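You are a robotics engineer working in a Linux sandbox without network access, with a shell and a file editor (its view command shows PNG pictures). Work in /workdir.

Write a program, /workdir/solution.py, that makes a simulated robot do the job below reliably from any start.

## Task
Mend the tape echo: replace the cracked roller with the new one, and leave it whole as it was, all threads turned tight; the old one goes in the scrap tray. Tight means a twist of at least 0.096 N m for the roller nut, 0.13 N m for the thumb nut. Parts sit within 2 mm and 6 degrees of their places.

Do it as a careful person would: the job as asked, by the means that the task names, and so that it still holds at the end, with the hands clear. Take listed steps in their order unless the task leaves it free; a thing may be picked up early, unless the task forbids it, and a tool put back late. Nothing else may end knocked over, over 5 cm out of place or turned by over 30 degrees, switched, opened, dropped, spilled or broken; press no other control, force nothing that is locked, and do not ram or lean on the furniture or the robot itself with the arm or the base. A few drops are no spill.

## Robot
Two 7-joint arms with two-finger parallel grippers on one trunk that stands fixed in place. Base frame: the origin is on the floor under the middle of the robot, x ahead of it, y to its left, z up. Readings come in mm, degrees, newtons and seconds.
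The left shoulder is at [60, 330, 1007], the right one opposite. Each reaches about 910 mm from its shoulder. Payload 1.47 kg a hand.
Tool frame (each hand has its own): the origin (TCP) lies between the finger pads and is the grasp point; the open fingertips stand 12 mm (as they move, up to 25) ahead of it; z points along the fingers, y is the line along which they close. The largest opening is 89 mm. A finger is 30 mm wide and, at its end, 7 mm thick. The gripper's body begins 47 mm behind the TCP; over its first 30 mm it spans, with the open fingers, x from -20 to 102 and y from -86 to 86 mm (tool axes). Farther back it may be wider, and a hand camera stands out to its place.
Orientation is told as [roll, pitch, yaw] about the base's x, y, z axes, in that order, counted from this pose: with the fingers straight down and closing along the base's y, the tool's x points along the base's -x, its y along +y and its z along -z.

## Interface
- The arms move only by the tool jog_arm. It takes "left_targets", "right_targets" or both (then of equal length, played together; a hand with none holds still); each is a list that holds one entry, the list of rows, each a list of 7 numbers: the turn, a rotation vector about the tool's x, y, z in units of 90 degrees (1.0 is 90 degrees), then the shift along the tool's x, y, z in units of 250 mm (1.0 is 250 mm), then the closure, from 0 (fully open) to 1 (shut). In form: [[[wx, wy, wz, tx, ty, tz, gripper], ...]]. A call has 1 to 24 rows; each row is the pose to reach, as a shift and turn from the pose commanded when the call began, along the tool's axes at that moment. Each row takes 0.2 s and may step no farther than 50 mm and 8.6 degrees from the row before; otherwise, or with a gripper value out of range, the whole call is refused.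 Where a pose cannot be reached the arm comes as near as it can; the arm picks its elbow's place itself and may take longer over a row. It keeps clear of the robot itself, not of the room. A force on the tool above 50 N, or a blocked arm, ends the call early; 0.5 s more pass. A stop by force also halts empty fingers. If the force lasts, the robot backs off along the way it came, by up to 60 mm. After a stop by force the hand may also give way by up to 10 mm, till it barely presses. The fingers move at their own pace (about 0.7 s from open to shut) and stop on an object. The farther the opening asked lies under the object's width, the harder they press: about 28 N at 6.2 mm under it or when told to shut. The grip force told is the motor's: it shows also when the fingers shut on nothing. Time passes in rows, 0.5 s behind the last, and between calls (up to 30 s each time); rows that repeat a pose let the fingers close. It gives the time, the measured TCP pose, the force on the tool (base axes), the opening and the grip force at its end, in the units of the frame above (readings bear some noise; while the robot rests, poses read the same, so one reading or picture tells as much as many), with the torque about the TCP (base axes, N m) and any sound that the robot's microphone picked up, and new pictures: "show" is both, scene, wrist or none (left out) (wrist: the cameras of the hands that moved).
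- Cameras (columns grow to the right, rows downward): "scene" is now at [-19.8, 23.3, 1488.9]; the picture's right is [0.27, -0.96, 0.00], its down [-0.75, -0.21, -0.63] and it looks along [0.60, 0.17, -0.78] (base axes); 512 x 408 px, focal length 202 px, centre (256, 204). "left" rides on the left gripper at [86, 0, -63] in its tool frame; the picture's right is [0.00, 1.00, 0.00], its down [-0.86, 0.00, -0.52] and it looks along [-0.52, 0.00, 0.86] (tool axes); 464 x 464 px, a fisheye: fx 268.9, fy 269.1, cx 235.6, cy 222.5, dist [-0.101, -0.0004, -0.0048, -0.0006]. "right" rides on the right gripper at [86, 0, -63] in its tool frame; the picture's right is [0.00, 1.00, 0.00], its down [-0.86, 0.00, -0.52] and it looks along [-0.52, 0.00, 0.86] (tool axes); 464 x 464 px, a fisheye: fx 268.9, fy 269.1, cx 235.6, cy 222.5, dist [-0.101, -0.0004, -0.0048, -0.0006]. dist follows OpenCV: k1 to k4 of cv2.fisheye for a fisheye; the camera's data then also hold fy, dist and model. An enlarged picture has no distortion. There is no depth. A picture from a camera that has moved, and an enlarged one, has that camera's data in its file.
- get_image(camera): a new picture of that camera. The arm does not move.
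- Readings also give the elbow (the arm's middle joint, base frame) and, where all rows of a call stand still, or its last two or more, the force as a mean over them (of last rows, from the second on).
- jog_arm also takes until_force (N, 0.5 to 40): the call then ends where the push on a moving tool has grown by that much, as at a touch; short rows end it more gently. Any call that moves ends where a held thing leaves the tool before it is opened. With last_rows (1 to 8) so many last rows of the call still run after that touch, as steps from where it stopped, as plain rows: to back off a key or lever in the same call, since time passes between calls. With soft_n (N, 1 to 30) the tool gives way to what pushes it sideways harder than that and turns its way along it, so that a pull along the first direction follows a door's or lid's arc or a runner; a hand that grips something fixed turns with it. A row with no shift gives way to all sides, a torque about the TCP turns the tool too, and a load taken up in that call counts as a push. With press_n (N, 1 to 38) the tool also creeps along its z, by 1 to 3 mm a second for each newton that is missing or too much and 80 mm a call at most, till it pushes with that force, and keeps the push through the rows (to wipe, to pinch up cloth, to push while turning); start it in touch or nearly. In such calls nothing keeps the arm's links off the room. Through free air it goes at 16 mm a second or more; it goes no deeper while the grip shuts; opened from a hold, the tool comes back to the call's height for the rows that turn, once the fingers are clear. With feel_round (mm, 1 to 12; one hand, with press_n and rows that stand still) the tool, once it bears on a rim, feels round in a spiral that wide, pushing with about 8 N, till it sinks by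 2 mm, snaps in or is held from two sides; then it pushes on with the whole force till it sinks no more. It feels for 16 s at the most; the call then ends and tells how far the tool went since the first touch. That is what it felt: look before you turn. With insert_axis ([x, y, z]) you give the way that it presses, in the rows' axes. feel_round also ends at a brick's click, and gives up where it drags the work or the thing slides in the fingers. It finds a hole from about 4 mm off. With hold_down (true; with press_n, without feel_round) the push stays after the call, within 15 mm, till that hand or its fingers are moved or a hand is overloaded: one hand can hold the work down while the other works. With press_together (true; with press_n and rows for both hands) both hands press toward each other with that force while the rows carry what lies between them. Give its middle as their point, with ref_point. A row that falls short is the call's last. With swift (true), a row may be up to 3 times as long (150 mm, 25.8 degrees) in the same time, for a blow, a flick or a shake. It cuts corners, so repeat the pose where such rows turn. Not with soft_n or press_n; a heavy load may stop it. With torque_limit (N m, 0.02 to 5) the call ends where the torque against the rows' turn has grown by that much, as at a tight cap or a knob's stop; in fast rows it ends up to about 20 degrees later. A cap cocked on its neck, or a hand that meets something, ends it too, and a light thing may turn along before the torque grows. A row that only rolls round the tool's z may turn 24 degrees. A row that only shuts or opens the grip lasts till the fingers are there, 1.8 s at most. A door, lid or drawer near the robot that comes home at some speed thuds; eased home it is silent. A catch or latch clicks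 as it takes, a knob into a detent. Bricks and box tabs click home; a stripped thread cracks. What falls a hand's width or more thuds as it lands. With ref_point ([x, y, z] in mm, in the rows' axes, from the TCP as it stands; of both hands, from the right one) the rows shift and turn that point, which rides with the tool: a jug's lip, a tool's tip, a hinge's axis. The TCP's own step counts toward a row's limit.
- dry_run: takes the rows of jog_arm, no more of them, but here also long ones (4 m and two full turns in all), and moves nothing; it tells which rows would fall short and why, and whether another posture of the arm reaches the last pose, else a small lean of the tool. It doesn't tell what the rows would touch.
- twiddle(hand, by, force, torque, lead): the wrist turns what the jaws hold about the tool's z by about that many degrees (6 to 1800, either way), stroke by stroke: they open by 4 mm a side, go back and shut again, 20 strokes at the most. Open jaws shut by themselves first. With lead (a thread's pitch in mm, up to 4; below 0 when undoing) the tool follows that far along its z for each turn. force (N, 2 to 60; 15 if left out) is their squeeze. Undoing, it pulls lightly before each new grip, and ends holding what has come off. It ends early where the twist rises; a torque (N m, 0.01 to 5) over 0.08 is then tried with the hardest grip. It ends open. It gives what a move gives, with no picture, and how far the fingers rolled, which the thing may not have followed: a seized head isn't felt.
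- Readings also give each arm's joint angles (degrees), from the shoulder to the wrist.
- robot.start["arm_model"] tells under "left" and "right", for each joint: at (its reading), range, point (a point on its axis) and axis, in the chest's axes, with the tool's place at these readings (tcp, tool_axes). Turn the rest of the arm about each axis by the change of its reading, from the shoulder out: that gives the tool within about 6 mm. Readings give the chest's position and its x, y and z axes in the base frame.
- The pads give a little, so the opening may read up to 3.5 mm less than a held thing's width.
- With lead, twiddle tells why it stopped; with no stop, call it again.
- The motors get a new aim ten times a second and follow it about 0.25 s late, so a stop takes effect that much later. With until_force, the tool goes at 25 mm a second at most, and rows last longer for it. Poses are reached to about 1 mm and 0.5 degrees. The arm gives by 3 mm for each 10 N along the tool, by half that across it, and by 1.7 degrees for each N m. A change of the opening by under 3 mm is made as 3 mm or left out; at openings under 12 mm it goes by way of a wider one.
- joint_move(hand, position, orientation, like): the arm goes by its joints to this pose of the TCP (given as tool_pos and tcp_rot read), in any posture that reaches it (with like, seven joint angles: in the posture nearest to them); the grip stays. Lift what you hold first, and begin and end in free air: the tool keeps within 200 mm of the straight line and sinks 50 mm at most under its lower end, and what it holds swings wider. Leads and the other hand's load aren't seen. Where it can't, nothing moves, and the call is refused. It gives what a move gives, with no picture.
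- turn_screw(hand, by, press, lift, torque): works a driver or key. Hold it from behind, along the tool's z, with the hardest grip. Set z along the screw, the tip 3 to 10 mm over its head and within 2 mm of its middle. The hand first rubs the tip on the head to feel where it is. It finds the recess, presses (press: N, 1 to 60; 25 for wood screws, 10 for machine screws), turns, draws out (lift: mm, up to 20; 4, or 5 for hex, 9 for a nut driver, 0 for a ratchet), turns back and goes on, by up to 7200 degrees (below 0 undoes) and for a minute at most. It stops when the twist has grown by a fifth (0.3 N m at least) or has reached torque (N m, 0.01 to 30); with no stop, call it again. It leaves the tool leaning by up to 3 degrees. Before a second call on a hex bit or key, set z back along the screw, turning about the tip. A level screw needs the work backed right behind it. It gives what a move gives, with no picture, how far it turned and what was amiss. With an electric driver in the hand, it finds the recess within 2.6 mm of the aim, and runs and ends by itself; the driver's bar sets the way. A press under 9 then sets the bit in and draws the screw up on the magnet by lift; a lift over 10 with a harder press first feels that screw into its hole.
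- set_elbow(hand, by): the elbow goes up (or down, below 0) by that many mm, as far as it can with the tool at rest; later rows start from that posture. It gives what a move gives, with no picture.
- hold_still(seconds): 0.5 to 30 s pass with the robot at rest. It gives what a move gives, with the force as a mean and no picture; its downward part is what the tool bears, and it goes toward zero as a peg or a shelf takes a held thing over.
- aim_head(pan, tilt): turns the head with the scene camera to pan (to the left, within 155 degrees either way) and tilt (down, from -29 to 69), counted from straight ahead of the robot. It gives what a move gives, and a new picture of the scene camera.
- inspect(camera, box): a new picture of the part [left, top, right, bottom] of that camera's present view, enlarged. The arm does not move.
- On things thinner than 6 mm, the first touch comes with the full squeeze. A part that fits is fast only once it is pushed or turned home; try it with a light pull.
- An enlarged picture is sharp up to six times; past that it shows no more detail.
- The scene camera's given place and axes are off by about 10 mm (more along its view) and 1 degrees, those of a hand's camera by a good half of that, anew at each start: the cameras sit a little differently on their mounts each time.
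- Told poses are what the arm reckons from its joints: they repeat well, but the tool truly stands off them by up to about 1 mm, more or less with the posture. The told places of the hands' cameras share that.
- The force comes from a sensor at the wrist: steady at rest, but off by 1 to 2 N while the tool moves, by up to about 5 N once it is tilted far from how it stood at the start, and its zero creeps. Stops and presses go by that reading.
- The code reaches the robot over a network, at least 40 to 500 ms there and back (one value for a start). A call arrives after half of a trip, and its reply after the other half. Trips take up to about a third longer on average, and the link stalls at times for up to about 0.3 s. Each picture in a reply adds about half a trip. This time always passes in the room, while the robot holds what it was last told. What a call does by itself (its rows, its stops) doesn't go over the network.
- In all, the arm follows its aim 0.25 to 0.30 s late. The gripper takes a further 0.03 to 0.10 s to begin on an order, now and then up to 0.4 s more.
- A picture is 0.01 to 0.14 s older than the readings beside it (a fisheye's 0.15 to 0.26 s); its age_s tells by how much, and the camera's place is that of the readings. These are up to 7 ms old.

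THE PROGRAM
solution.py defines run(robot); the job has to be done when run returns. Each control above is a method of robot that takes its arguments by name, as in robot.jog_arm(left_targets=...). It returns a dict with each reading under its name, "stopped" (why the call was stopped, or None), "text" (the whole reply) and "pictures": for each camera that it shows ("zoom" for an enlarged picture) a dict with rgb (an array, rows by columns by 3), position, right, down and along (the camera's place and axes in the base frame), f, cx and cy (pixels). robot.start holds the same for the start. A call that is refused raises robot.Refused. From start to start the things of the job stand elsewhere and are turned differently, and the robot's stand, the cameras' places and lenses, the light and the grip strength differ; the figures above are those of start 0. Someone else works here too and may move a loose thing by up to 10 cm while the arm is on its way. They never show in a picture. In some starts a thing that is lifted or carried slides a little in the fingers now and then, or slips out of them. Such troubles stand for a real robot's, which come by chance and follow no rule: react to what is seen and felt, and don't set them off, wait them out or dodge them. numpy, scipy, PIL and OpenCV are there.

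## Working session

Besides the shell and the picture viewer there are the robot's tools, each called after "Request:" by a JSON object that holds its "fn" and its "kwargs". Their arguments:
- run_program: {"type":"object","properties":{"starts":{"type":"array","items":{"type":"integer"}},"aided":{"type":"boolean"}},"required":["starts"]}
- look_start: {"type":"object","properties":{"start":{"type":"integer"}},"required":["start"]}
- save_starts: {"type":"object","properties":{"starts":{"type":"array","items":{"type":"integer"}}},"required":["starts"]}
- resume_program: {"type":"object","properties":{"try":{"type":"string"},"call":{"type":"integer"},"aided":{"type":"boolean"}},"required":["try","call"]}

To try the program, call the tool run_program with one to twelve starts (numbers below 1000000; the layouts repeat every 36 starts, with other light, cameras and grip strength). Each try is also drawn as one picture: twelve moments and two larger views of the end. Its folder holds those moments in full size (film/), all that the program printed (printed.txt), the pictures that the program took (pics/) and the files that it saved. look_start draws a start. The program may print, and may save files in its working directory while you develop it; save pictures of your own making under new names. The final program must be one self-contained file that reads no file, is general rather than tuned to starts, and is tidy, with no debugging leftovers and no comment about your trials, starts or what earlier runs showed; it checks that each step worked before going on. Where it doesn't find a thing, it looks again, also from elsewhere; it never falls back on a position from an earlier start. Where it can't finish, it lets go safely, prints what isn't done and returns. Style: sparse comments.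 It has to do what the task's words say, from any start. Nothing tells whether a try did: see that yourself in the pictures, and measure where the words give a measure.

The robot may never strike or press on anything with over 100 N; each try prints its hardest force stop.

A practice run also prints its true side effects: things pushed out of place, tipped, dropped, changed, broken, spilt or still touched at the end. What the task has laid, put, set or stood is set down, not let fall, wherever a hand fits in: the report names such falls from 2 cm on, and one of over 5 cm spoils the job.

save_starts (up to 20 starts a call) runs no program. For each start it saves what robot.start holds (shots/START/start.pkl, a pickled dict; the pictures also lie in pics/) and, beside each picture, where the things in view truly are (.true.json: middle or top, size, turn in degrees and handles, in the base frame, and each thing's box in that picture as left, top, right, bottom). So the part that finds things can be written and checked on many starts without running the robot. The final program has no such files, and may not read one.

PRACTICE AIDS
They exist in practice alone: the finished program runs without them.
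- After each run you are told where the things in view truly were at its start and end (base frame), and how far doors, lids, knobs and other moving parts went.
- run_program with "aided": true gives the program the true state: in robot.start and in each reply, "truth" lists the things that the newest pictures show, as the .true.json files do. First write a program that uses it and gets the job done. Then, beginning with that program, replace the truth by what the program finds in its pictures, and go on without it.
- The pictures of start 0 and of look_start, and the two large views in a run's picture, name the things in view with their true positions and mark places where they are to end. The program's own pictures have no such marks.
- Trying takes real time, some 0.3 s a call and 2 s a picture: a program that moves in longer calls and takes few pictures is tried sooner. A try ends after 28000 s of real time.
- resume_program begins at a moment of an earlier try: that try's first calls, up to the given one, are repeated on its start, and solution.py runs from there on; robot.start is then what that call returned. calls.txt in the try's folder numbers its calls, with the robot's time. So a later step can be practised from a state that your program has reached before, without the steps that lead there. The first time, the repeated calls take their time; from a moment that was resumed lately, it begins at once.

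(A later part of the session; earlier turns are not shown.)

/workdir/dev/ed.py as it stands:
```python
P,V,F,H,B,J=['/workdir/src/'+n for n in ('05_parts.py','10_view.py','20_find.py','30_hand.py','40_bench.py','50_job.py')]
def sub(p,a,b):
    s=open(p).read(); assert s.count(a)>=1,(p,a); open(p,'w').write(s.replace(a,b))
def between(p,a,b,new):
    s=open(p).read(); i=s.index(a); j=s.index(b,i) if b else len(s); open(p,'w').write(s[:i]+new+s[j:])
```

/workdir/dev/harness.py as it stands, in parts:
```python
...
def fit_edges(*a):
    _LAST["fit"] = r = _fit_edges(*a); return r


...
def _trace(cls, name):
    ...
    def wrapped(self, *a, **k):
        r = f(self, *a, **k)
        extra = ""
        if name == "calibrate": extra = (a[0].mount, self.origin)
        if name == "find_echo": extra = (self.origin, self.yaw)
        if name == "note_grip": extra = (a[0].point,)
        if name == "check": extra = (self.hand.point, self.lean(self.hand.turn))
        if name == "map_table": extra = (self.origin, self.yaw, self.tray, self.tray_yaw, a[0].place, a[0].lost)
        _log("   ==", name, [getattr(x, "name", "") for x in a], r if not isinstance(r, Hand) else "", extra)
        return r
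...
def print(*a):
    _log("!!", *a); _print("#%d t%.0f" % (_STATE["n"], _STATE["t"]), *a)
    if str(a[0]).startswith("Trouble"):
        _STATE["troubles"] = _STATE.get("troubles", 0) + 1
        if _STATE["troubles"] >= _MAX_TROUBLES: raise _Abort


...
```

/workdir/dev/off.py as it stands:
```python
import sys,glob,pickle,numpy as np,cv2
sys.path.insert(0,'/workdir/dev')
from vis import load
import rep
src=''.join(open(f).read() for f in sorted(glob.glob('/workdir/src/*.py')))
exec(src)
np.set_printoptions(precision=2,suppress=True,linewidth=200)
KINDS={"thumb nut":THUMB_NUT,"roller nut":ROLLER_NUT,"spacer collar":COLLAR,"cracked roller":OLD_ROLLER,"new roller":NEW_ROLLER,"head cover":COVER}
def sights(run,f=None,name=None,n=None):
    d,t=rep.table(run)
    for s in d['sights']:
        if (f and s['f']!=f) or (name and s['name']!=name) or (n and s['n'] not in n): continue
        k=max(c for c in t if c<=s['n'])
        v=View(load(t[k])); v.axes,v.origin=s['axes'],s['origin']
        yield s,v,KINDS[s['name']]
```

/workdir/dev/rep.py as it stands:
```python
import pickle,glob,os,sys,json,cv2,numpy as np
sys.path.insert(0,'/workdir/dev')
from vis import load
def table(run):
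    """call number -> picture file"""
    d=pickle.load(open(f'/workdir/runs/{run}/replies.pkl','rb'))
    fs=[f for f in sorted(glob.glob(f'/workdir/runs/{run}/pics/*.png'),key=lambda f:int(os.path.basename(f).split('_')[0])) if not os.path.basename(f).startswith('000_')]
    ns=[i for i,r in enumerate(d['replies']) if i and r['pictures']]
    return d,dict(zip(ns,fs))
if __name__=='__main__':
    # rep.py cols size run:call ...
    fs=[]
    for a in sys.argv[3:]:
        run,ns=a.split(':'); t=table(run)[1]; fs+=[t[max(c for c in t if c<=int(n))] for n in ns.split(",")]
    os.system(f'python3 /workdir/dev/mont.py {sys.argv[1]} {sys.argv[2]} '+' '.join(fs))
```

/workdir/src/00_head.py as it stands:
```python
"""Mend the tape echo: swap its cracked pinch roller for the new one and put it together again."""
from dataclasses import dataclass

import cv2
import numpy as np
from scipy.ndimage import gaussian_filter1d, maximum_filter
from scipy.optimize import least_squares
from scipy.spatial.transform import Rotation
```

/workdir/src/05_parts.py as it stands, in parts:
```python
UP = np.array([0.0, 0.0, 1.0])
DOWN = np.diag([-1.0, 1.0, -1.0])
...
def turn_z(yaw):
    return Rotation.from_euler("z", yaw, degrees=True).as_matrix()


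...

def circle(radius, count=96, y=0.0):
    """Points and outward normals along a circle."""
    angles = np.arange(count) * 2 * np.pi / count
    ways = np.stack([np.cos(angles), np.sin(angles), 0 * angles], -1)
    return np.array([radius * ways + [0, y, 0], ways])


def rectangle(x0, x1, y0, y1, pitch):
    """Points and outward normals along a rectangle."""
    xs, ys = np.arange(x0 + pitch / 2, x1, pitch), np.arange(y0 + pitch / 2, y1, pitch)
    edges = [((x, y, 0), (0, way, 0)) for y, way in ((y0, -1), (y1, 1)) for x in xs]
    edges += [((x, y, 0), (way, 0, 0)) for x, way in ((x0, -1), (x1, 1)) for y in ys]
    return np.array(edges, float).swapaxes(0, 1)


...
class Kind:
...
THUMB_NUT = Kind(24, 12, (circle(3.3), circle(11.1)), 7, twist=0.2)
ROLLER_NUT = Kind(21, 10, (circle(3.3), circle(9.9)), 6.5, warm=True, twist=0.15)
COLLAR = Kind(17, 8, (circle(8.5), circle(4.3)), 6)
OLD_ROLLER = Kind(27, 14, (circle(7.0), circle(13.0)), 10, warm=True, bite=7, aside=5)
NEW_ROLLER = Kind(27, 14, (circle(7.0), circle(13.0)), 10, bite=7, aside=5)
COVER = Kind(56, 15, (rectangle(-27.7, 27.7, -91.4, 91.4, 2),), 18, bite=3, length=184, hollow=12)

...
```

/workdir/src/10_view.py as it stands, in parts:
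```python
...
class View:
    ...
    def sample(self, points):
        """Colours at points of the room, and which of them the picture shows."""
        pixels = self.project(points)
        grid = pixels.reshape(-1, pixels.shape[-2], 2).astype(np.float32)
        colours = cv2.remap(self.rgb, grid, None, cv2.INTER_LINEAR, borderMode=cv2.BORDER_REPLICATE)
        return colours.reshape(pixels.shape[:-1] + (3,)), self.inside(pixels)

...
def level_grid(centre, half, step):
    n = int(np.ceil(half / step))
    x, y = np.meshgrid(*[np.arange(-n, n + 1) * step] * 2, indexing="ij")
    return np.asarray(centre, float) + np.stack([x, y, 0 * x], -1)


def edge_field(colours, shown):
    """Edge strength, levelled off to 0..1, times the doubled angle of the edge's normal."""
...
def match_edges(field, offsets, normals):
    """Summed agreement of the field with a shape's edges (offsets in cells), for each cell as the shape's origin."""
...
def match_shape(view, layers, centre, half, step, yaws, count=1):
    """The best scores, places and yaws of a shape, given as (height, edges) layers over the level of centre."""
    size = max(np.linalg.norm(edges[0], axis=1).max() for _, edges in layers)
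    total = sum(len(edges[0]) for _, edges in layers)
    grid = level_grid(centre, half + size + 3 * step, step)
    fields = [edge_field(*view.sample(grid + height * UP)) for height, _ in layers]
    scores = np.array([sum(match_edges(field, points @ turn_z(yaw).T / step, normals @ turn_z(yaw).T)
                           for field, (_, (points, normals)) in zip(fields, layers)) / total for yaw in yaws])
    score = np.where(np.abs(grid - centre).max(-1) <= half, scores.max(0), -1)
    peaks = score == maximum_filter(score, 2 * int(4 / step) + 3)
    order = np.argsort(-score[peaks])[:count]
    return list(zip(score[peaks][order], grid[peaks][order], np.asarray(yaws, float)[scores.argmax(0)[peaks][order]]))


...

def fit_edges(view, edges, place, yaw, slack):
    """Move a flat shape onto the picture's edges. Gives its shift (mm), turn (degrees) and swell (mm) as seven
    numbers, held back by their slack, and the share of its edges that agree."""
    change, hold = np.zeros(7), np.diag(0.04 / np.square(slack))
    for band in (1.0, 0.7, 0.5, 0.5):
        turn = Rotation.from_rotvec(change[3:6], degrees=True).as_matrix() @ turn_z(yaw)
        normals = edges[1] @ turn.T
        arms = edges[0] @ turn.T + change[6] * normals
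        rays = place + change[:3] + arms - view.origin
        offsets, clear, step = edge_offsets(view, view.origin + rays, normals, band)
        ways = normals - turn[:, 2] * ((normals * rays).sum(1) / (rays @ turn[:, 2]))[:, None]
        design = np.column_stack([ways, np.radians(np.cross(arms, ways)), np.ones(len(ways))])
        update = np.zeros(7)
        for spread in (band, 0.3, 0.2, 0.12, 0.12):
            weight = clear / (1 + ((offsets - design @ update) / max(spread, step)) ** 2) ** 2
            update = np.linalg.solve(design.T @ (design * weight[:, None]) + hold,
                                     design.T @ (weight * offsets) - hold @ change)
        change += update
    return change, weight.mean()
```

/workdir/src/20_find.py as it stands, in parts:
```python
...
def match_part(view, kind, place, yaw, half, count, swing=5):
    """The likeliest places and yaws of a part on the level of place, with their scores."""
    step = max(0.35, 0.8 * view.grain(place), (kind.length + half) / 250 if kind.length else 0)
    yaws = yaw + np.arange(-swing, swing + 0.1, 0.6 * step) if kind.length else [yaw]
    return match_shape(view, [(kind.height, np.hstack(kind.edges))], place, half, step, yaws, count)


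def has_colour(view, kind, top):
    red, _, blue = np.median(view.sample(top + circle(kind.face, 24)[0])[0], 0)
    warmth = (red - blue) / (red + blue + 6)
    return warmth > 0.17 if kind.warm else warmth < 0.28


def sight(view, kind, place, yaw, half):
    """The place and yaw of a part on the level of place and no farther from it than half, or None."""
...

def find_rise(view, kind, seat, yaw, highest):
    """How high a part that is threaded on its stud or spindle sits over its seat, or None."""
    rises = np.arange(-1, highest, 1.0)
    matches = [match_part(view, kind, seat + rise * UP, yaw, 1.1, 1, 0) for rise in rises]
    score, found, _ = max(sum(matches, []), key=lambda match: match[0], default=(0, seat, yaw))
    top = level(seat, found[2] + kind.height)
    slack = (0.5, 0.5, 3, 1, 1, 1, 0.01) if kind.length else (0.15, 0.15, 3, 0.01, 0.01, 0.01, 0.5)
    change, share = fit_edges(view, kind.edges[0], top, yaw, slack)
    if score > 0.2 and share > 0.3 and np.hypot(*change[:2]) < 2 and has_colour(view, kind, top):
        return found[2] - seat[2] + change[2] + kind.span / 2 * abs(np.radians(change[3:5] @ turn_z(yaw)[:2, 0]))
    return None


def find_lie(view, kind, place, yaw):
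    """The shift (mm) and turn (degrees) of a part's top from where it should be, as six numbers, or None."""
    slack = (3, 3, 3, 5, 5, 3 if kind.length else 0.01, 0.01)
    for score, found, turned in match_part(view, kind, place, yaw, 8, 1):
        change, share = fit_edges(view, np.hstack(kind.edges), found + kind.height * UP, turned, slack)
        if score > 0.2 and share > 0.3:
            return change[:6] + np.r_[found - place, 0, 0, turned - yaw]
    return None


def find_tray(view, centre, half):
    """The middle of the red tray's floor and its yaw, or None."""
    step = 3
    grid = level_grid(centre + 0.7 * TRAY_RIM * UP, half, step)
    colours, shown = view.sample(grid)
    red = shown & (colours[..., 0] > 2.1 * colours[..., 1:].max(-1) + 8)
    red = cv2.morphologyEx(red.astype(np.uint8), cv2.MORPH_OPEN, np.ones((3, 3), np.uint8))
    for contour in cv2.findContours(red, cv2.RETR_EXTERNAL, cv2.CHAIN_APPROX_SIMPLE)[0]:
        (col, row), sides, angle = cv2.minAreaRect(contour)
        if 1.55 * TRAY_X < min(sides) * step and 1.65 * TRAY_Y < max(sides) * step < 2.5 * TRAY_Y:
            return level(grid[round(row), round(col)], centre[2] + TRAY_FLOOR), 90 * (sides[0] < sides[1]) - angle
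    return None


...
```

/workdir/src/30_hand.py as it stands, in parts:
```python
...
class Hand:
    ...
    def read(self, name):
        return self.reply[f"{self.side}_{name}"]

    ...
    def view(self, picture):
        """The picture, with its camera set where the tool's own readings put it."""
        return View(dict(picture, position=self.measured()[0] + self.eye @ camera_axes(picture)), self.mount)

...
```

View /tmp/m.png

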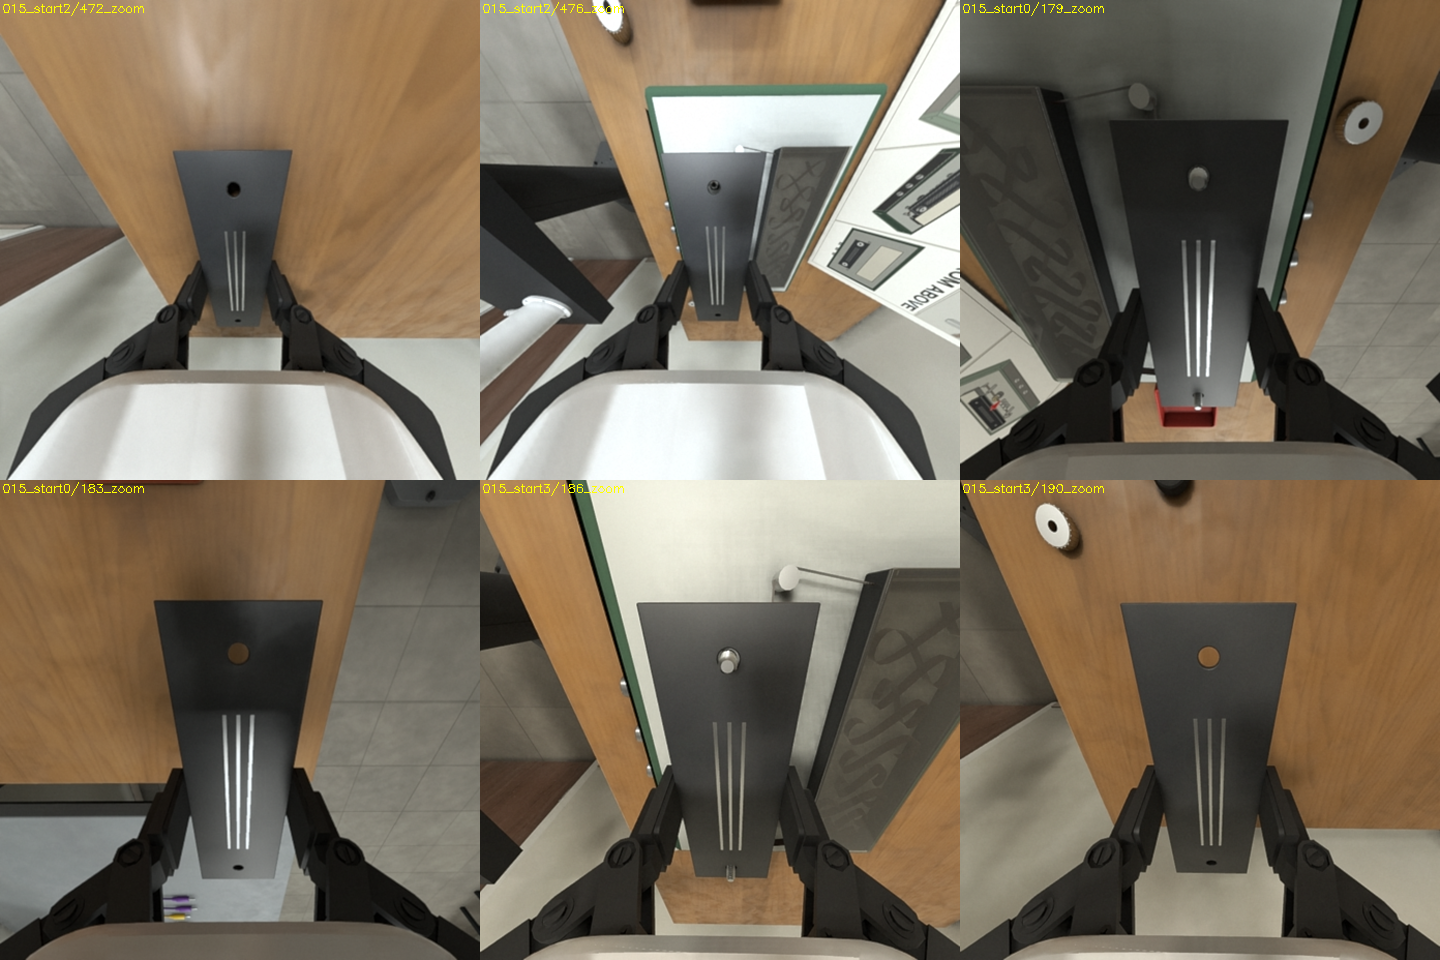

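```bash
cd /workdir; cp -r src /tmp/src_015; mkdir -p old; cp -r src old/src_015; python3 - <<'EOF'
exec(open('/workdir/dev/ed.py').read())
sub(P,'COLLAR = Kind(17, 8, (circle(8.5), circle(4.3)), 6)','COLLAR = Kind(17, 8, (circle(8.7), circle(4.3)), 6)')
sub(P,'COVER = Kind(56, 15, (rectangle(-27.7, 27.7, -91.4, 91.4, 2),), 18, bite=3, length=184, hollow=12)',
'''STRIPES = np.hstack([rectangle(x - 0.85, x + 0.85, -50.5, 50.5, 8) for x in (-6, 0, 6)])
COVER = Kind(56, 15, (rectangle(-27.7, 27.7, -91.4, 91.4, 2), STRIPES), 18, bite=3, length=184, hollow=12)''')
sub(V,'''def fit_edges(view, edges, place, yaw, slack):
    """Move a flat shape onto the picture's edges. Gives its shift (mm), turn (degrees) and swell (mm) as seven
    numbers, held back by their slack, and the share of its edges that agree."""
    change, hold = np.zeros(7), np.diag(0.04 / np.square(slack))
''','''def fit_edges(view, edges, place, yaw, slack, axes=np.eye(3)):
    """Move a flat shape onto the picture's edges. Gives its shift (mm), turn (degrees) and swell (mm) as seven
    numbers, held back by their slack along the given axes, and the share of its edges that agree."""
    frame = block_diag(axes, axes, 1)
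    change, hold = np.zeros(7), frame @ np.diag(0.04 / np.square(slack)) @ frame.T
''')
sub('/workdir/src/00_head.py','from scipy.ndimage','from scipy.linalg import block_diag\nfrom scipy.ndimage')
sub(F,'''    return warmth > 0.17 if kind.warm else warmth < 0.28
''','''    glinting = red > 230
    return glinting or (warmth > 0.17 if kind.warm else warmth < 0.28)
''')
between(F,'def find_lie','def find_tray','''def find_lie(view, kind, place, yaw, axes):
    """The shift (mm) and turn (degrees) of a gripped part's top from where it should be, as six numbers, or None.
    It can only slide between the pads of the tool that has these axes."""
    matches = [match for rise in np.arange(-10, 10.1, 1) for match in match_part(view, kind, place + rise * UP, yaw, 6, 2, 0)
               if abs((match[1] - place) @ axes[:, 1]) < 1.2]
    score, found, _ = max(matches, key=lambda match: match[0], default=(0, place, yaw))
    slack = (3, 0.3, 3, 0.3, 5, 0.3 if kind.length else 0.01, 0.01)
    change, share = fit_edges(view, np.hstack(kind.edges), found + kind.height * UP, yaw, slack, axes)
    return change[:6] + np.r_[found - place, 0, 0, 0] if score > 0.2 and share > 0.3 else None


def find_mark(view, top, half):
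    """Where a thumb nut's top seems to be, though the camera may be nearer or farther than it is told to be."""
    tall = THUMB_NUT.height * UP
    places = [view.origin + scale * (top - view.origin) - tall for scale in np.arange(0.76, 1.3, 0.03)]
    _, place, _ = max((match_part(view, THUMB_NUT, place, 0, half, 1)[0] for place in places), key=lambda match: match[0])
    seen = sight(view, THUMB_NUT, place, 0, 2)
    return seen and seen[0] + tall


''')
EOF
cat > /tmp/a.py <<'EOF'
exec(open('/workdir/dev/off.py').read())
import time
for run in sorted(glob.glob('/workdir/runs/01[45]*')):
    run=run.split('/')[-1]
    d,_=rep.table(run); first=None
    for s,v,k in sights(run,'find_lie'):
        if 'check' not in s['stack']:
            rr=[r for r in d['replies'][:s['n']+1] if 'left_tool_pos' in r][-1]
            h='left' if rr['left_finger_force']>5 else 'right'
            ax=Rotation.from_euler('xyz',rr[h+'_tcp_rot'],degrees=True).as_matrix()@DOWN
            first=find_lie(v,k,s['place'],s['yaw'],ax); n0=s['n']; continue
        t=time.time(); now=find_lie(v,k,s['place'],s['yaw'],ax)
        if now is None or first is None: print(run,s['n'],s['name'],'None',first,now); continue
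        df=now-first
        if np.abs(df[:3]).max()>0.5 or np.abs(df[3:]).max()>1: print(run,n0,s['n'],s['name'],df[:3]@ax,df[3:]@ax,'first',first[:3]@ax,first[3:]@ax,'%.1fs'%(time.time()-t))
EOF
python3 /tmp/a.py
```

```text
014_start0 202 spacer collar None None [-2.59 -0.1  -2.43 -0.01 -0.17 -0.  ]
014_start0 276 280 spacer collar [ 1.23 -0.12 -1.16] [-0.04  0.92  0.  ] first [-1.84  0.06  1.72] [-0.02  0.42  0.  ] 0.1s
014_start1 204 spacer collar None None None
014_start8 200 204 spacer collar [ 1.89  0.03 -3.27] [ 0.11  1.14 -0.  ] first [-0.7  -0.05  0.77] [-0.07  0.93  0.  ] 0.1s
015_start0 152 156 head cover [ 0.06 -0.01  4.89] [ 0.06  0.04 -0.05] first [-0.14 -0.03  0.3 ] [-0.19 -0.11 -0.  ] 0.5s
015_start0 208 spacer collar None None [-0.46  0.06 -0.42 -0.02 -1.76  0.  ]
015_start0 286 291 spacer collar [ 0.74  0.01 -0.59] [-0.03 -0.    0.  ] first [ 0.91 -0.01 -0.9 ] [-0.01  2.31  0.  ] 0.1s
015_start0 313 318 roller nut [-0.42 -0.    2.07] [-0.01 -0.04 -0.  ] first [ 0.83 -0.01 -0.78] [-0.06  0.22  0.  ] 0.1s
015_start0 417 421 thumb nut [-0.23  0.   -2.67] [-0.05 -0.1   0.  ] first [ 2.93 -0.03 -2.66] [ 0.08  0.19 -0.  ] 0.1s
015_start1 207 spacer collar None None [-0.67 -0.03 -0.65  0.02 -1.13  0.  ]
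015_start1 256 263 cracked roller [ 0.45 -0.01 -0.53] [ 0.01  1.01 -0.  ] first [ 0.32  0.03 -0.32] [0.1  0.02 0.  ] 0.1s
015_start1 312 317 spacer collar [ 1.69 -0.14 -1.63] [-0.03  1.2   0.  ] first [-1.62  0.18  1.57] [-0.02  0.43  0.  ] 0.1s
015_start10 245 spacer collar None None [-0.27 -0.16 -0.3   0.05 -1.2   0.  ]
015_start10 497 502 thumb nut [-0.75 -0.03 -1.84] [ 0.08 -0.32 -0.  ] first [ 2.35 -0.16 -1.78] [-0.51 -0.09 -0.  ] 0.1s
015_start13 209 spacer collar None None [-0.61  0.02 -0.63  0.09 -1.28  0.  ]
015_start13 402 406 head cover [-0.55 -0.32 -0.83] [-0.1   0.67 -0.41] first [ 0.18  0.   -0.01] [ 0.29 -0.06 -0.  ] 0.4s
015_start2 208 spacer collar None None [-1.47 -0.09 -1.3  -0.09 -0.8   0.  ]
015_start2 314 318 new roller [-0.87 -0.1   0.89] [ 0.1  3.1 -0. ] first [-2.15 -0.07  1.78] [-0.12  0.96  0.  ] 0.1s
015_start2 367 372 spacer collar [ 1.05 -0.12 -0.94] [-0.03  0.66  0.  ] first [-0.29  0.09  0.23] [ 0.03  1.45 -0.  ] 0.1s
015_start2 433 437 head cover [-0.08 -0.12  7.23] [-0.23 -0.11 -0.07] first [ 0.15  0.03 -0.14] [ 0.13 -0.11 -0.01] 0.4s
015_start3 156 160 head cover [-0.24  0.09  2.99] [ 0.63  0.02 -0.06] first [ 0.16 -0.06 -0.5 ] [-0.37 -0.24 -0.01] 0.5s
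015_start3 211 spacer collar None None [-1.73 -0.06 -1.53 -0.   -0.54 -0.  ]
015_start3 260 267 cracked roller [ 0.46 -0.   -0.48] [ 0.02  1.17 -0.  ] first [ 0.28  0.02 -0.25] [ 0.1  -0.11  0.  ] 0.1s
015_start3 318 323 spacer collar [ 2.01 -0.04 -1.74] [-0.03  1.06  0.  ] first [-0.26  0.05  0.2 ] [ 0.01  1.25 -0.  ] 0.1s
015_start4 209 spacer collar None None [-1.35  0.14 -1.32 -0.02 -0.79 -0.  ]
015_start4 313 318 spacer collar [ 1.02 -0.03 -0.96] [-0.06  0.69  0.  ] first [-1.32  0.02  1.24] [ 0.02  0.91 -0.  ] 0.1s
015_start4 380 384 head cover [-0.68 -0.04  0.21] [0.3  0.1  0.09] first [-0.02 -0.14  0.22] [-0.26 -0.16 -0.03] 0.4s
015_start5 211 spacer collar None None [-1.67  0.   -1.57  0.07 -0.5  -0.  ]
015_start5 317 322 spacer collar [ 2.68 -0.14 -2.54] [-0.04  2.29  0.  ] first [-2.51  0.17  2.32] [-0.06 -0.71 -0.  ] 0.1s
015_start6 199 205 spacer collar [ 3.91  0.15 -3.79] [ 0.02  3.33 -0.  ] first [-5.3  -0.02  5.13] [ 0. -2.  0.] 0.1s
015_start6 352 357 spacer collar [ 1.56 -0.09 -1.52] [0.01 0.9  0.  ] first [-2.18  0.08  2.08] [-0.03  0.82  0.  ] 0.1s
015_start8 206 spacer collar None None [ 0.5   0.06  0.47 -0.07 -1.47  0.  ]
015_start8 350 354 head cover [-0.32  0.13 -0.62] [-0.34  0.38  0.24] first [ 1.52 -0.09 -0.78] [ 0.06 -0.09 -0.01] 0.6s
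```

```bash
cd /workdir; python3 - <<'EOF'
exec(open('/workdir/dev/ed.py').read())
between(F,'def find_lie','def find_mark','''def find_lie(view, kind, place, yaw, axes):
    """The shift (mm) and turn (degrees) of a gripped part's top from where it should be, as six numbers, or None.
    Of a small part only the slide along the fingers can be told."""
    play, slack = (6, (3, 0.3, 3, 0.3, 5, 0.3, 0.01)) if kind.length else (0, (0.05, 0.05, 3, 0.01, 0.01, 0.01, 0.5))
    score, found, _ = best_match(view, kind, place + np.outer(np.arange(-10, 10.1, 0.5), axes[:, 2]), yaw, play)
    change, share = fit_edges(view, np.hstack(kind.edges), found + kind.height * UP, yaw, slack, axes)
    return change[:6] + np.r_[found - place, 0, 0, 0] if score > 0.2 and share > 0.3 else None


''')
between(F,'def find_mark','def find_tray','''def find_mark(view, top, half):
    """Where a thumb nut's top seems to be, though the camera may be nearer or farther than it is told to be."""
    tall = THUMB_NUT.height * UP
    places = view.origin + np.outer(np.arange(0.76, 1.3, 0.03), top - view.origin) - tall
    seen = sight(view, THUMB_NUT, best_match(view, THUMB_NUT, places, 0, half)[1], 0, 2)
    return seen and seen[0] + tall


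''')
sub(F,'''def has_colour''','''def best_match(view, kind, places, yaw, half):
    return max((match_part(view, kind, place, yaw, half, 1, 0)[0] for place in places), key=lambda match: match[0])


def has_colour''')
sub(F,'''    rises = np.arange(-1, highest, 1.0)
    matches = [match_part(view, kind, seat + rise * UP, yaw, 1.1, 1, 0) for rise in rises]
    score, found, _ = max(sum(matches, []), key=lambda match: match[0], default=(0, seat, yaw))
''','''    score, found, _ = best_match(view, kind, seat + np.outer(np.arange(-1, highest, 1.0), UP), yaw, 1.1)
''')
sub(V,'''    score = np.where(np.abs(grid - centre).max(-1) <= half, scores.max(0), -1)
''','''    score = np.where(np.abs(grid - centre).max(-1) <= half, scores.max(0), -2)
''')
EOF
python3 /tmp/a.py
```

```text
014_start0 202 spacer collar None None [-0.   -0.02  0.14  0.   -0.   -0.  ]
014_start1 204 spacer collar None None None
014_start8 204 spacer collar None None [-0.   -0.03  1.29  0.   -0.   -0.  ]
015_start0 152 156 head cover [ 0.06 -0.01  4.89] [ 0.06  0.04 -0.05] first [-0.14 -0.03  0.3 ] [-0.19 -0.11 -0.  ] 1.1s
015_start0 208 spacer collar None None None
015_start0 291 spacer collar None None [ 0.   -0.   -0.15 -0.    0.    0.  ]
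015_start0 313 318 roller nut [-0.   -0.01  1.69] [-0.  0.  0.] first [ 0. -0. -0.] [-0. -0. -0.] 0.1s
015_start0 417 421 thumb nut [ 0.   -0.   -2.97] [-0. -0.  0.] first [ 0.   -0.   -0.01] [ 0. -0.  0.] 0.1s
015_start1 207 spacer collar None None None
015_start10 245 spacer collar None None [-0.   -0.02 -0.12 -0.   -0.    0.  ]
015_start10 370 spacer collar None [ 0.    0.02  0.14 -0.    0.    0.  ] None
015_start10 431 435 head cover [-0.02 -0.12  0.51] [-0.54 -0.12  0.07] first [ 0.42 -0.04 -1.  ] [-0.03 -0.03  0.02] 1.2s
015_start10 497 502 thumb nut [-0.   -0.03 -2.42] [-0. -0. -0.] first [ 0.01 -0.02 -0.03] [ 0. -0. -0.] 0.1s
015_start13 209 spacer collar None None None
015_start13 319 spacer collar None None [ 0.    0.01 -0.05  0.    0.    0.  ]
015_start13 402 406 head cover [-0.55 -0.32 -0.83] [-0.1   0.67 -0.41] first [ 0.18  0.   -0.01] [ 0.29 -0.06 -0.  ] 1.2s
015_start2 208 spacer collar None None [-0.   -0.04 -0.07  0.   -0.   -0.  ]
015_start2 318 new roller None [-0.    0.01 -0.   -0.    0.   -0.  ] None
015_start2 433 437 head cover [-0.08 -0.11  7.23] [-0.17 -0.11 -0.07] first [ 0.15  0.03 -0.14] [ 0.13 -0.11 -0.01] 0.8s
015_start3 156 160 head cover [-0.23  0.09  3.01] [ 0.68  0.04 -0.06] first [ 0.16 -0.06 -0.52] [-0.43 -0.25 -0.01] 1.2s
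015_start3 211 spacer collar None None [-0.   -0.02  0.   -0.   -0.    0.  ]
015_start4 209 spacer collar None None [-0.    0.02 -0.16  0.   -0.    0.  ]
015_start4 318 spacer collar None None [ 0.   -0.01 -0.09  0.    0.    0.  ]
015_start4 380 384 head cover [-0.68 -0.04  0.21] [0.3  0.1  0.09] first [-0.02 -0.14  0.22] [-0.26 -0.16 -0.03] 0.8s
015_start5 211 spacer collar None None None
015_start5 322 spacer collar None None [-0.    0.03 -0.07 -0.    0.   -0.  ]
015_start6 205 spacer collar None None None
015_start6 357 spacer collar None None None
015_start8 206 spacer collar None None [-0.    0.01 -0.05 -0.   -0.   -0.  ]
```

```bash
cd /workdir; cat > /tmp/b.py <<'EOF'
exec(open('/workdir/dev/off.py').read())
ims=[]
for run,ns in [('015_start0',(281,286,291)),('015_start4',(308,313,318)),('015_start10',(360,365,370))]:
    row=[]
    for s,v,k in sights(run,None,'spacer collar',ns):
        if s['f']=='sight': top=s['found'][0]+k.height*UP
        elif 'check' in s['stack']: top=s['place']+k.height*UP
        else: continue
        g=level_grid(top,12,0.06)
        c,_=v.sample(g)
        m=np.percentile(c,90)
        im=np.clip(c/m*200,0,255).astype(np.uint8)[::-1,::-1].copy()
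        im=cv2.cvtColor(im,cv2.COLOR_RGB2BGR)
        for r in (3.3,4.3,8.5):
            for a in np.arange(0,360,15): cv2.circle(im,(int(200+r/0.06*np.cos(np.radians(a))),int(200+r/0.06*np.sin(np.radians(a)))),1,(0,0,255),-1)
        ray=top-v.origin
        cv2.putText(im,f"{s['n']} {ray}",(2,12),0,0.4,(0,255,255),1)
        row.append(im)
    ims.append(np.hstack(row))
cv2.imwrite('/tmp/m.png',np.vstack(ims))
EOF
python3 /tmp/b.py
```

```text
(no output)
```

View /tmp/m.png

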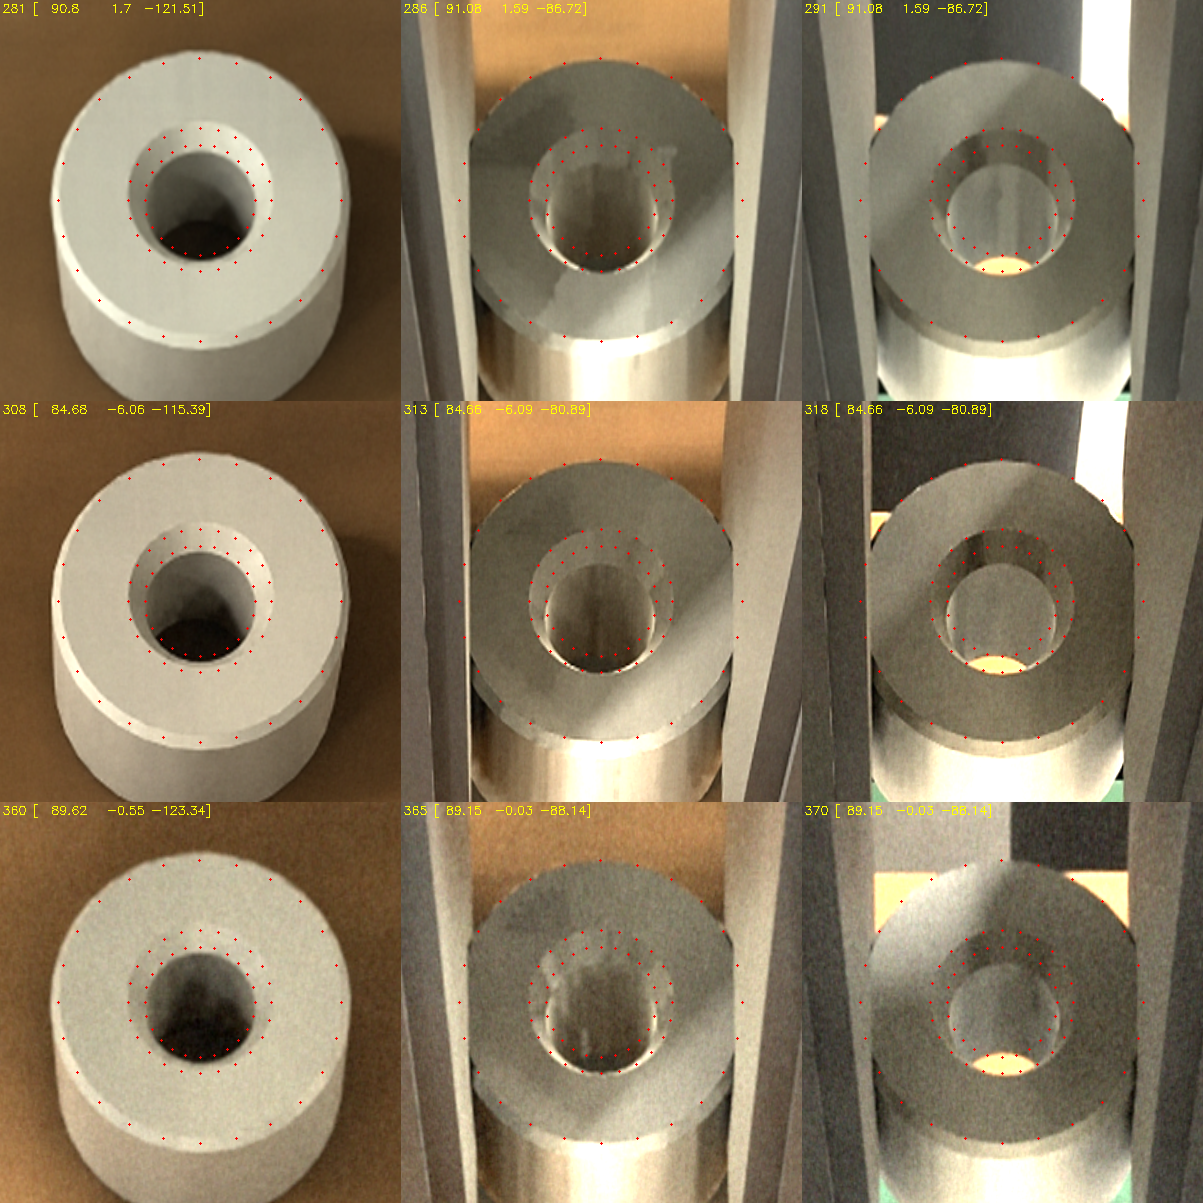

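```bash
cd /workdir; python3 - <<'EOF'
exec(open('/workdir/dev/ed.py').read())
sub(P,'def circle(radius, count=96, y=0.0):','def circle(radius, count=96, y=0.0, z=0.0):')
sub(P,'radius * ways + [0, y, 0]','radius * ways + [0, y, z]')
sub(V,'''    fields = [edge_field(*view.sample(grid + height * UP)) for height, _ in layers]
    scores = np.array([sum(match_edges(field, points @ turn_z(yaw).T / step, normals @ turn_z(yaw).T)
                           for field, (_, (points, normals)) in zip(fields, layers)) / total for yaw in yaws])
''','''    scores = np.zeros((len(yaws), *grid.shape[:2]))
    for height, edges in layers:
        field, ray = edge_field(*view.sample(grid + height * UP)), centre + height * UP - view.origin
        for score, yaw in zip(scores, yaws):
            points, normals = edges @ turn_z(yaw).T
            score += match_edges(field, (points - points[:, 2:] * ray / ray[2]) / step, normals) / total
''')
EOF
cat > /tmp/b.py <<'EOF'
exec(open('/workdir/dev/off.py').read())
import dataclasses
runs=[r.split('/')[-1] for r in sorted(glob.glob('/workdir/runs/01[45]*'))]
data=[(run,s,v) for run in runs for s,v,k in sights(run,None,'spacer collar') if s['f']!='find_rise' and s['found'] is not None and (s['f']=='sight' or 'check' in s['stack'])]
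O,Bo,T,C=circle(9,z=-0.55),circle(3.3,z=-1),circle(8.45),circle(4.3)
for name,edges in [('old',(circle(8.5),C)),('O,B',(O,Bo)),('OB',(np.hstack([O,Bo]),)),('OB,C',(np.hstack([O,Bo]),C)),('OB,CT',(np.hstack([O,Bo]),C,T)),('OBC',(np.hstack([O,Bo,C]),)),('OBCT',(np.hstack([O,Bo,C,T]),))]:
    k=dataclasses.replace(COLLAR,edges=edges); groups={}
    for run,s,v in data:
        place=s['found'][0] if s['f']=='sight' else s['place']
        g=('grip ' if ('note_grip' in s['stack'] or 'check' in s['stack']) else 'free ')+('spindle' if place[2]>790 else 'table')+(' check' if 'check' in s['stack'] else '')
        sc,f,_=match_part(v,k,place,0,6,1)[0]
        ch,sh=fit_edges(v,k.edges[0],f+8*UP,0,(3,3,.01,.01,.01,.01,.5))
        ray=place-v.origin; ray[2]=0; ray/=np.linalg.norm(ray)
        groups.setdefault(g,[]).append((sc,sh,ch[6],(f+ch[:3]-place)@ray))
    print(name)
    for g,a in sorted(groups.items()):
        a=np.array(a); print('   %-20s n%d score min %.2f med %.2f share min %.2f swell %.2f..%.2f along %.2f..%.2f med %.2f'%(g,len(a),a[:,0].min(),np.median(a[:,0]),a[:,1].min(),a[:,2].min(),a[:,2].max(),a[:,3].min(),a[:,3].max(),np.median(a[:,3])))
EOF
python3 /tmp/b.py
```

```text
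old
   free spindle         n26 score min 0.42 med 0.51 share min 0.53 swell -0.04..0.52 along -0.00..0.44 med 0.00
   free table           n40 score min 0.62 med 0.84 share min 0.50 swell -0.03..0.50 along -0.02..0.46 med 0.00
   grip spindle         n13 score min 0.25 med 0.28 share min 0.24 swell -0.10..0.11 along -0.00..0.11 med -0.00
   grip spindle check   n13 score min 0.30 med 0.44 share min 0.49 swell -0.10..0.42 along -0.68..1.32 med -0.06
   grip table           n11 score min 0.34 med 0.39 share min 0.45 swell -0.13..-0.00 along -0.00..0.00 med 0.00
   grip table check     n11 score min 0.35 med 0.45 share min 0.43 swell -0.12..-0.00 along -0.06..0.03 med 0.01
O,B
   free spindle         n26 score min 0.36 med 0.45 share min 0.57 swell -0.09..0.06 along 0.32..0.50 med 0.38
   free table           n40 score min 0.94 med 0.97 share min 0.53 swell -0.44..0.03 along -0.08..0.45 med 0.38
   grip spindle         n13 score min 0.23 med 0.26 share min 0.18 swell -0.11..0.20 along -0.04..5.76 med 0.01
   grip spindle check   n13 score min 0.24 med 0.34 share min 0.22 swell -0.12..0.05 along -4.37..0.23 med 0.01
   grip table           n11 score min 0.37 med 0.40 share min 0.39 swell -0.10..0.02 along 0.03..0.08 med 0.04
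   grip table check     n11 score min 0.28 med 0.37 share min 0.19 swell -0.21..0.07 along -5.45..0.64 med 0.05
OB
   free spindle         n26 score min 0.36 med 0.45 share min 0.21 swell -0.05..0.10 along 0.04..0.41 med 0.34
   free table           n40 score min 0.94 med 0.97 share min 0.72 swell -0.05..0.03 along -0.08..0.44 med 0.38
   grip spindle         n13 score min 0.23 med 0.26 share min 0.14 swell -0.23..0.11 along -0.11..5.90 med -0.05
   grip spindle check   n13 score min 0.24 med 0.34 share min 0.22 swell -0.04..0.16 along -4.28..0.73 med -0.03
   grip table           n11 score min 0.37 med 0.40 share min 0.46 swell -0.04..0.04 along 0.01..0.05 med 0.03
   grip table check     n11 score min 0.28 med 0.37 share min 0.23 swell 0.02..0.06 along -5.45..0.06 med -0.02
OB,C
   free spindle         n26 score min 0.40 med 0.48 share min 0.21 swell -0.05..0.10 along 0.04..0.41 med 0.34
   free table           n40 score min 0.81 med 0.91 share min 0.72 swell -0.05..0.03 along -0.08..0.44 med 0.38
   grip spindle         n13 score min 0.22 med 0.24 share min 0.14 swell -0.23..0.07 along -0.11..5.48 med -0.07
   grip spindle check   n13 score min 0.25 med 0.34 share min 0.37 swell -0.04..0.14 along -0.07..1.30 med -0.03
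   grip table           n11 score min 0.34 med 0.39 share min 0.46 swell -0.04..0.04 along 0.01..0.05 med 0.03
   grip table check     n11 score min 0.30 med 0.38 share min 0.46 swell 0.02..0.06 along -0.08..0.06 med -0.02
OB,CT
   free spindle         n26 score min 0.39 med 0.48 share min 0.21 swell -0.05..0.10 along 0.04..0.41 med 0.34
   free table           n40 score min 0.78 med 0.89 share min 0.72 swell -0.05..0.03 along -0.08..0.44 med 0.38
   grip spindle         n13 score min 0.23 med 0.26 share min 0.31 swell -0.03..0.07 along -0.11..0.02 med -0.09
   grip spindle check   n13 score min 0.29 med 0.38 share min 0.37 swell -0.04..0.14 along -0.07..1.30 med -0.03
   grip table           n11 score min 0.35 med 0.40 share min 0.46 swell -0.04..0.04 along 0.01..0.05 med 0.03
   grip table check     n11 score min 0.31 med 0.41 share min 0.46 swell 0.02..0.06 along -0.08..0.06 med -0.02
OBC
   free spindle         n26 score min 0.40 med 0.48 share min 0.38 swell -0.04..0.07 along 0.29..0.47 med 0.35
   free table           n40 score min 0.81 med 0.91 share min 0.63 swell -0.04..0.04 along -0.08..0.45 med 0.39
   grip spindle         n13 score min 0.22 med 0.24 share min 0.15 swell -0.23..0.11 along -0.20..5.42 med -0.04
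   grip spindle check   n13 score min 0.25 med 0.34 share min 0.48 swell 0.00..0.14 along -0.07..1.31 med -0.03
   grip table           n11 score min 0.34 med 0.39 share min 0.47 swell -0.02..0.05 along 0.02..0.07 med 0.03
   grip table check     n11 score min 0.30 med 0.38 share min 0.52 swell 0.02..0.07 along -0.09..0.02 med -0.01
OBCT
   free spindle         n26 score min 0.39 med 0.48 share min 0.40 swell -0.04..0.08 along 0.31..0.47 med 0.37
   free table           n40 score min 0.78 med 0.89 share min 0.53 swell -0.03..0.05 along -0.08..0.45 med 0.39
   grip spindle         n13 score min 0.23 med 0.26 share min 0.30 swell -0.05..0.07 along -0.06..0.00 med -0.03
   grip spindle check   n13 score min 0.29 med 0.38 share min 0.45 swell -0.02..0.16 along -0.08..1.32 med -0.03
   grip table           n11 score min 0.35 med 0.40 share min 0.45 swell -0.04..0.04 along 0.01..0.05 med 0.02
   grip table check     n11 score min 0.31 med 0.41 share min 0.48 swell 0.00..0.06 along -0.08..0.02 med -0.00
```

```bash
cd /workdir; python3 - <<'EOF'
exec(open('/workdir/dev/ed.py').read())
sub(P,'COLLAR = Kind(17, 8, (circle(8.7), circle(4.3)), 6)','COLLAR = Kind(17, 8, (np.hstack([circle(3.3, z=-1), circle(4.3), circle(8.45), circle(9, z=-0.55)]),), 6)')
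EOF
cat > /tmp/b.py <<'EOF'
exec(open('/workdir/dev/off.py').read())
runs=[r.split('/')[-1] for r in sorted(glob.glob('/workdir/runs/01[45]*'))]
res={}
for run in runs:
  for s,v,k in sights(run,'sight'):
    if s['found'] is None or k.length or 'note_grip' in s['stack'] or 'calibrate' in s['stack']: continue
    place=s['found'][0]
    where='seat' if place[2]>799 and abs(place[0]-s['place'][0])<30 and 'lift_off' in s['stack'] or 'put_on/hover' in s['stack'] else 'loose'
    for name,k2 in KINDS.items():
        if k2.length or (where=='seat' and k2 is not k): continue
        sc,f,_=match_part(v,k2,place,0,8,1)[0]
        top=f+k2.height*UP
        ch,sh=fit_edges(v,k2.edges[0],top,0,(3,3,.01,.01,.01,.01,.5))
        ok=sh>0.3 and abs(ch[6])<0.6 and has_colour(v,k2,top)
        res.setdefault((s['name'],where,name),[]).append((sc,ok))
for key,a in sorted(res.items()):
    a=np.array(a); print(key,len(a),'score %.2f %.2f %.2f'%(a[:,0].min(),np.median(a[:,0]),a[:,0].max()),'ok %d'%a[:,1].sum(),'max ok %.2f'%(a[:,0]*a[:,1]).max())
EOF
python3 /tmp/b.py
```

```text
('cracked roller', 'loose', 'cracked roller') 42 score 0.37 0.64 0.81 ok 42 max ok 0.81
('cracked roller', 'loose', 'new roller') 42 score 0.37 0.64 0.81 ok 1 max ok 0.80
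('cracked roller', 'loose', 'roller nut') 42 score 0.31 0.35 0.38 ok 42 max ok 0.38
('cracked roller', 'loose', 'spacer collar') 42 score 0.33 0.38 0.46 ok 3 max ok 0.46
('cracked roller', 'loose', 'thumb nut') 42 score 0.32 0.34 0.37 ok 1 max ok 0.34
('cracked roller', 'seat', 'cracked roller') 26 score 0.34 0.48 0.57 ok 26 max ok 0.57
('new roller', 'loose', 'cracked roller') 52 score 0.77 0.85 0.96 ok 1 max ok 0.91
('new roller', 'loose', 'new roller') 52 score 0.77 0.85 0.96 ok 52 max ok 0.96
('new roller', 'loose', 'roller nut') 52 score 0.41 0.48 0.56 ok 52 max ok 0.56
('new roller', 'loose', 'spacer collar') 52 score 0.41 0.55 0.75 ok 14 max ok 0.75
('new roller', 'loose', 'thumb nut') 52 score 0.44 0.49 0.55 ok 16 max ok 0.55
('roller nut', 'loose', 'cracked roller') 42 score 0.43 0.49 0.61 ok 0 max ok 0.00
('roller nut', 'loose', 'new roller') 42 score 0.43 0.49 0.61 ok 0 max ok 0.00
('roller nut', 'loose', 'roller nut') 42 score 0.80 0.88 0.99 ok 42 max ok 0.99
('roller nut', 'loose', 'spacer collar') 42 score 0.39 0.45 0.54 ok 0 max ok 0.00
('roller nut', 'loose', 'thumb nut') 42 score 0.71 0.77 0.88 ok 0 max ok 0.00
('roller nut', 'seat', 'roller nut') 35 score 0.83 0.87 0.93 ok 35 max ok 0.93
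('spacer collar', 'loose', 'cracked roller') 40 score 0.32 0.39 0.48 ok 1 max ok 0.33
('spacer collar', 'loose', 'new roller') 40 score 0.32 0.39 0.48 ok 0 max ok 0.00
('spacer collar', 'loose', 'roller nut') 40 score 0.69 0.75 0.89 ok 5 max ok 0.89
('spacer collar', 'loose', 'spacer collar') 40 score 0.78 0.90 0.99 ok 40 max ok 0.99
('spacer collar', 'loose', 'thumb nut') 40 score 0.58 0.62 0.71 ok 40 max ok 0.71
('spacer collar', 'seat', 'spacer collar') 26 score 0.44 0.48 0.60 ok 26 max ok 0.60
('thumb nut', 'loose', 'cracked roller') 62 score 0.30 0.38 0.46 ok 0 max ok 0.00
('thumb nut', 'loose', 'new roller') 62 score 0.30 0.38 0.46 ok 2 max ok 0.38
('thumb nut', 'loose', 'roller nut') 62 score 0.48 0.50 0.60 ok 16 max ok 0.60
('thumb nut', 'loose', 'spacer collar') 62 score 0.37 0.41 0.50 ok 59 max ok 0.50
('thumb nut', 'loose', 'thumb nut') 62 score 0.87 0.93 1.00 ok 62 max ok 1.00
('thumb nut', 'seat', 'thumb nut') 70 score 0.79 0.87 0.91 ok 70 max ok 0.91
```

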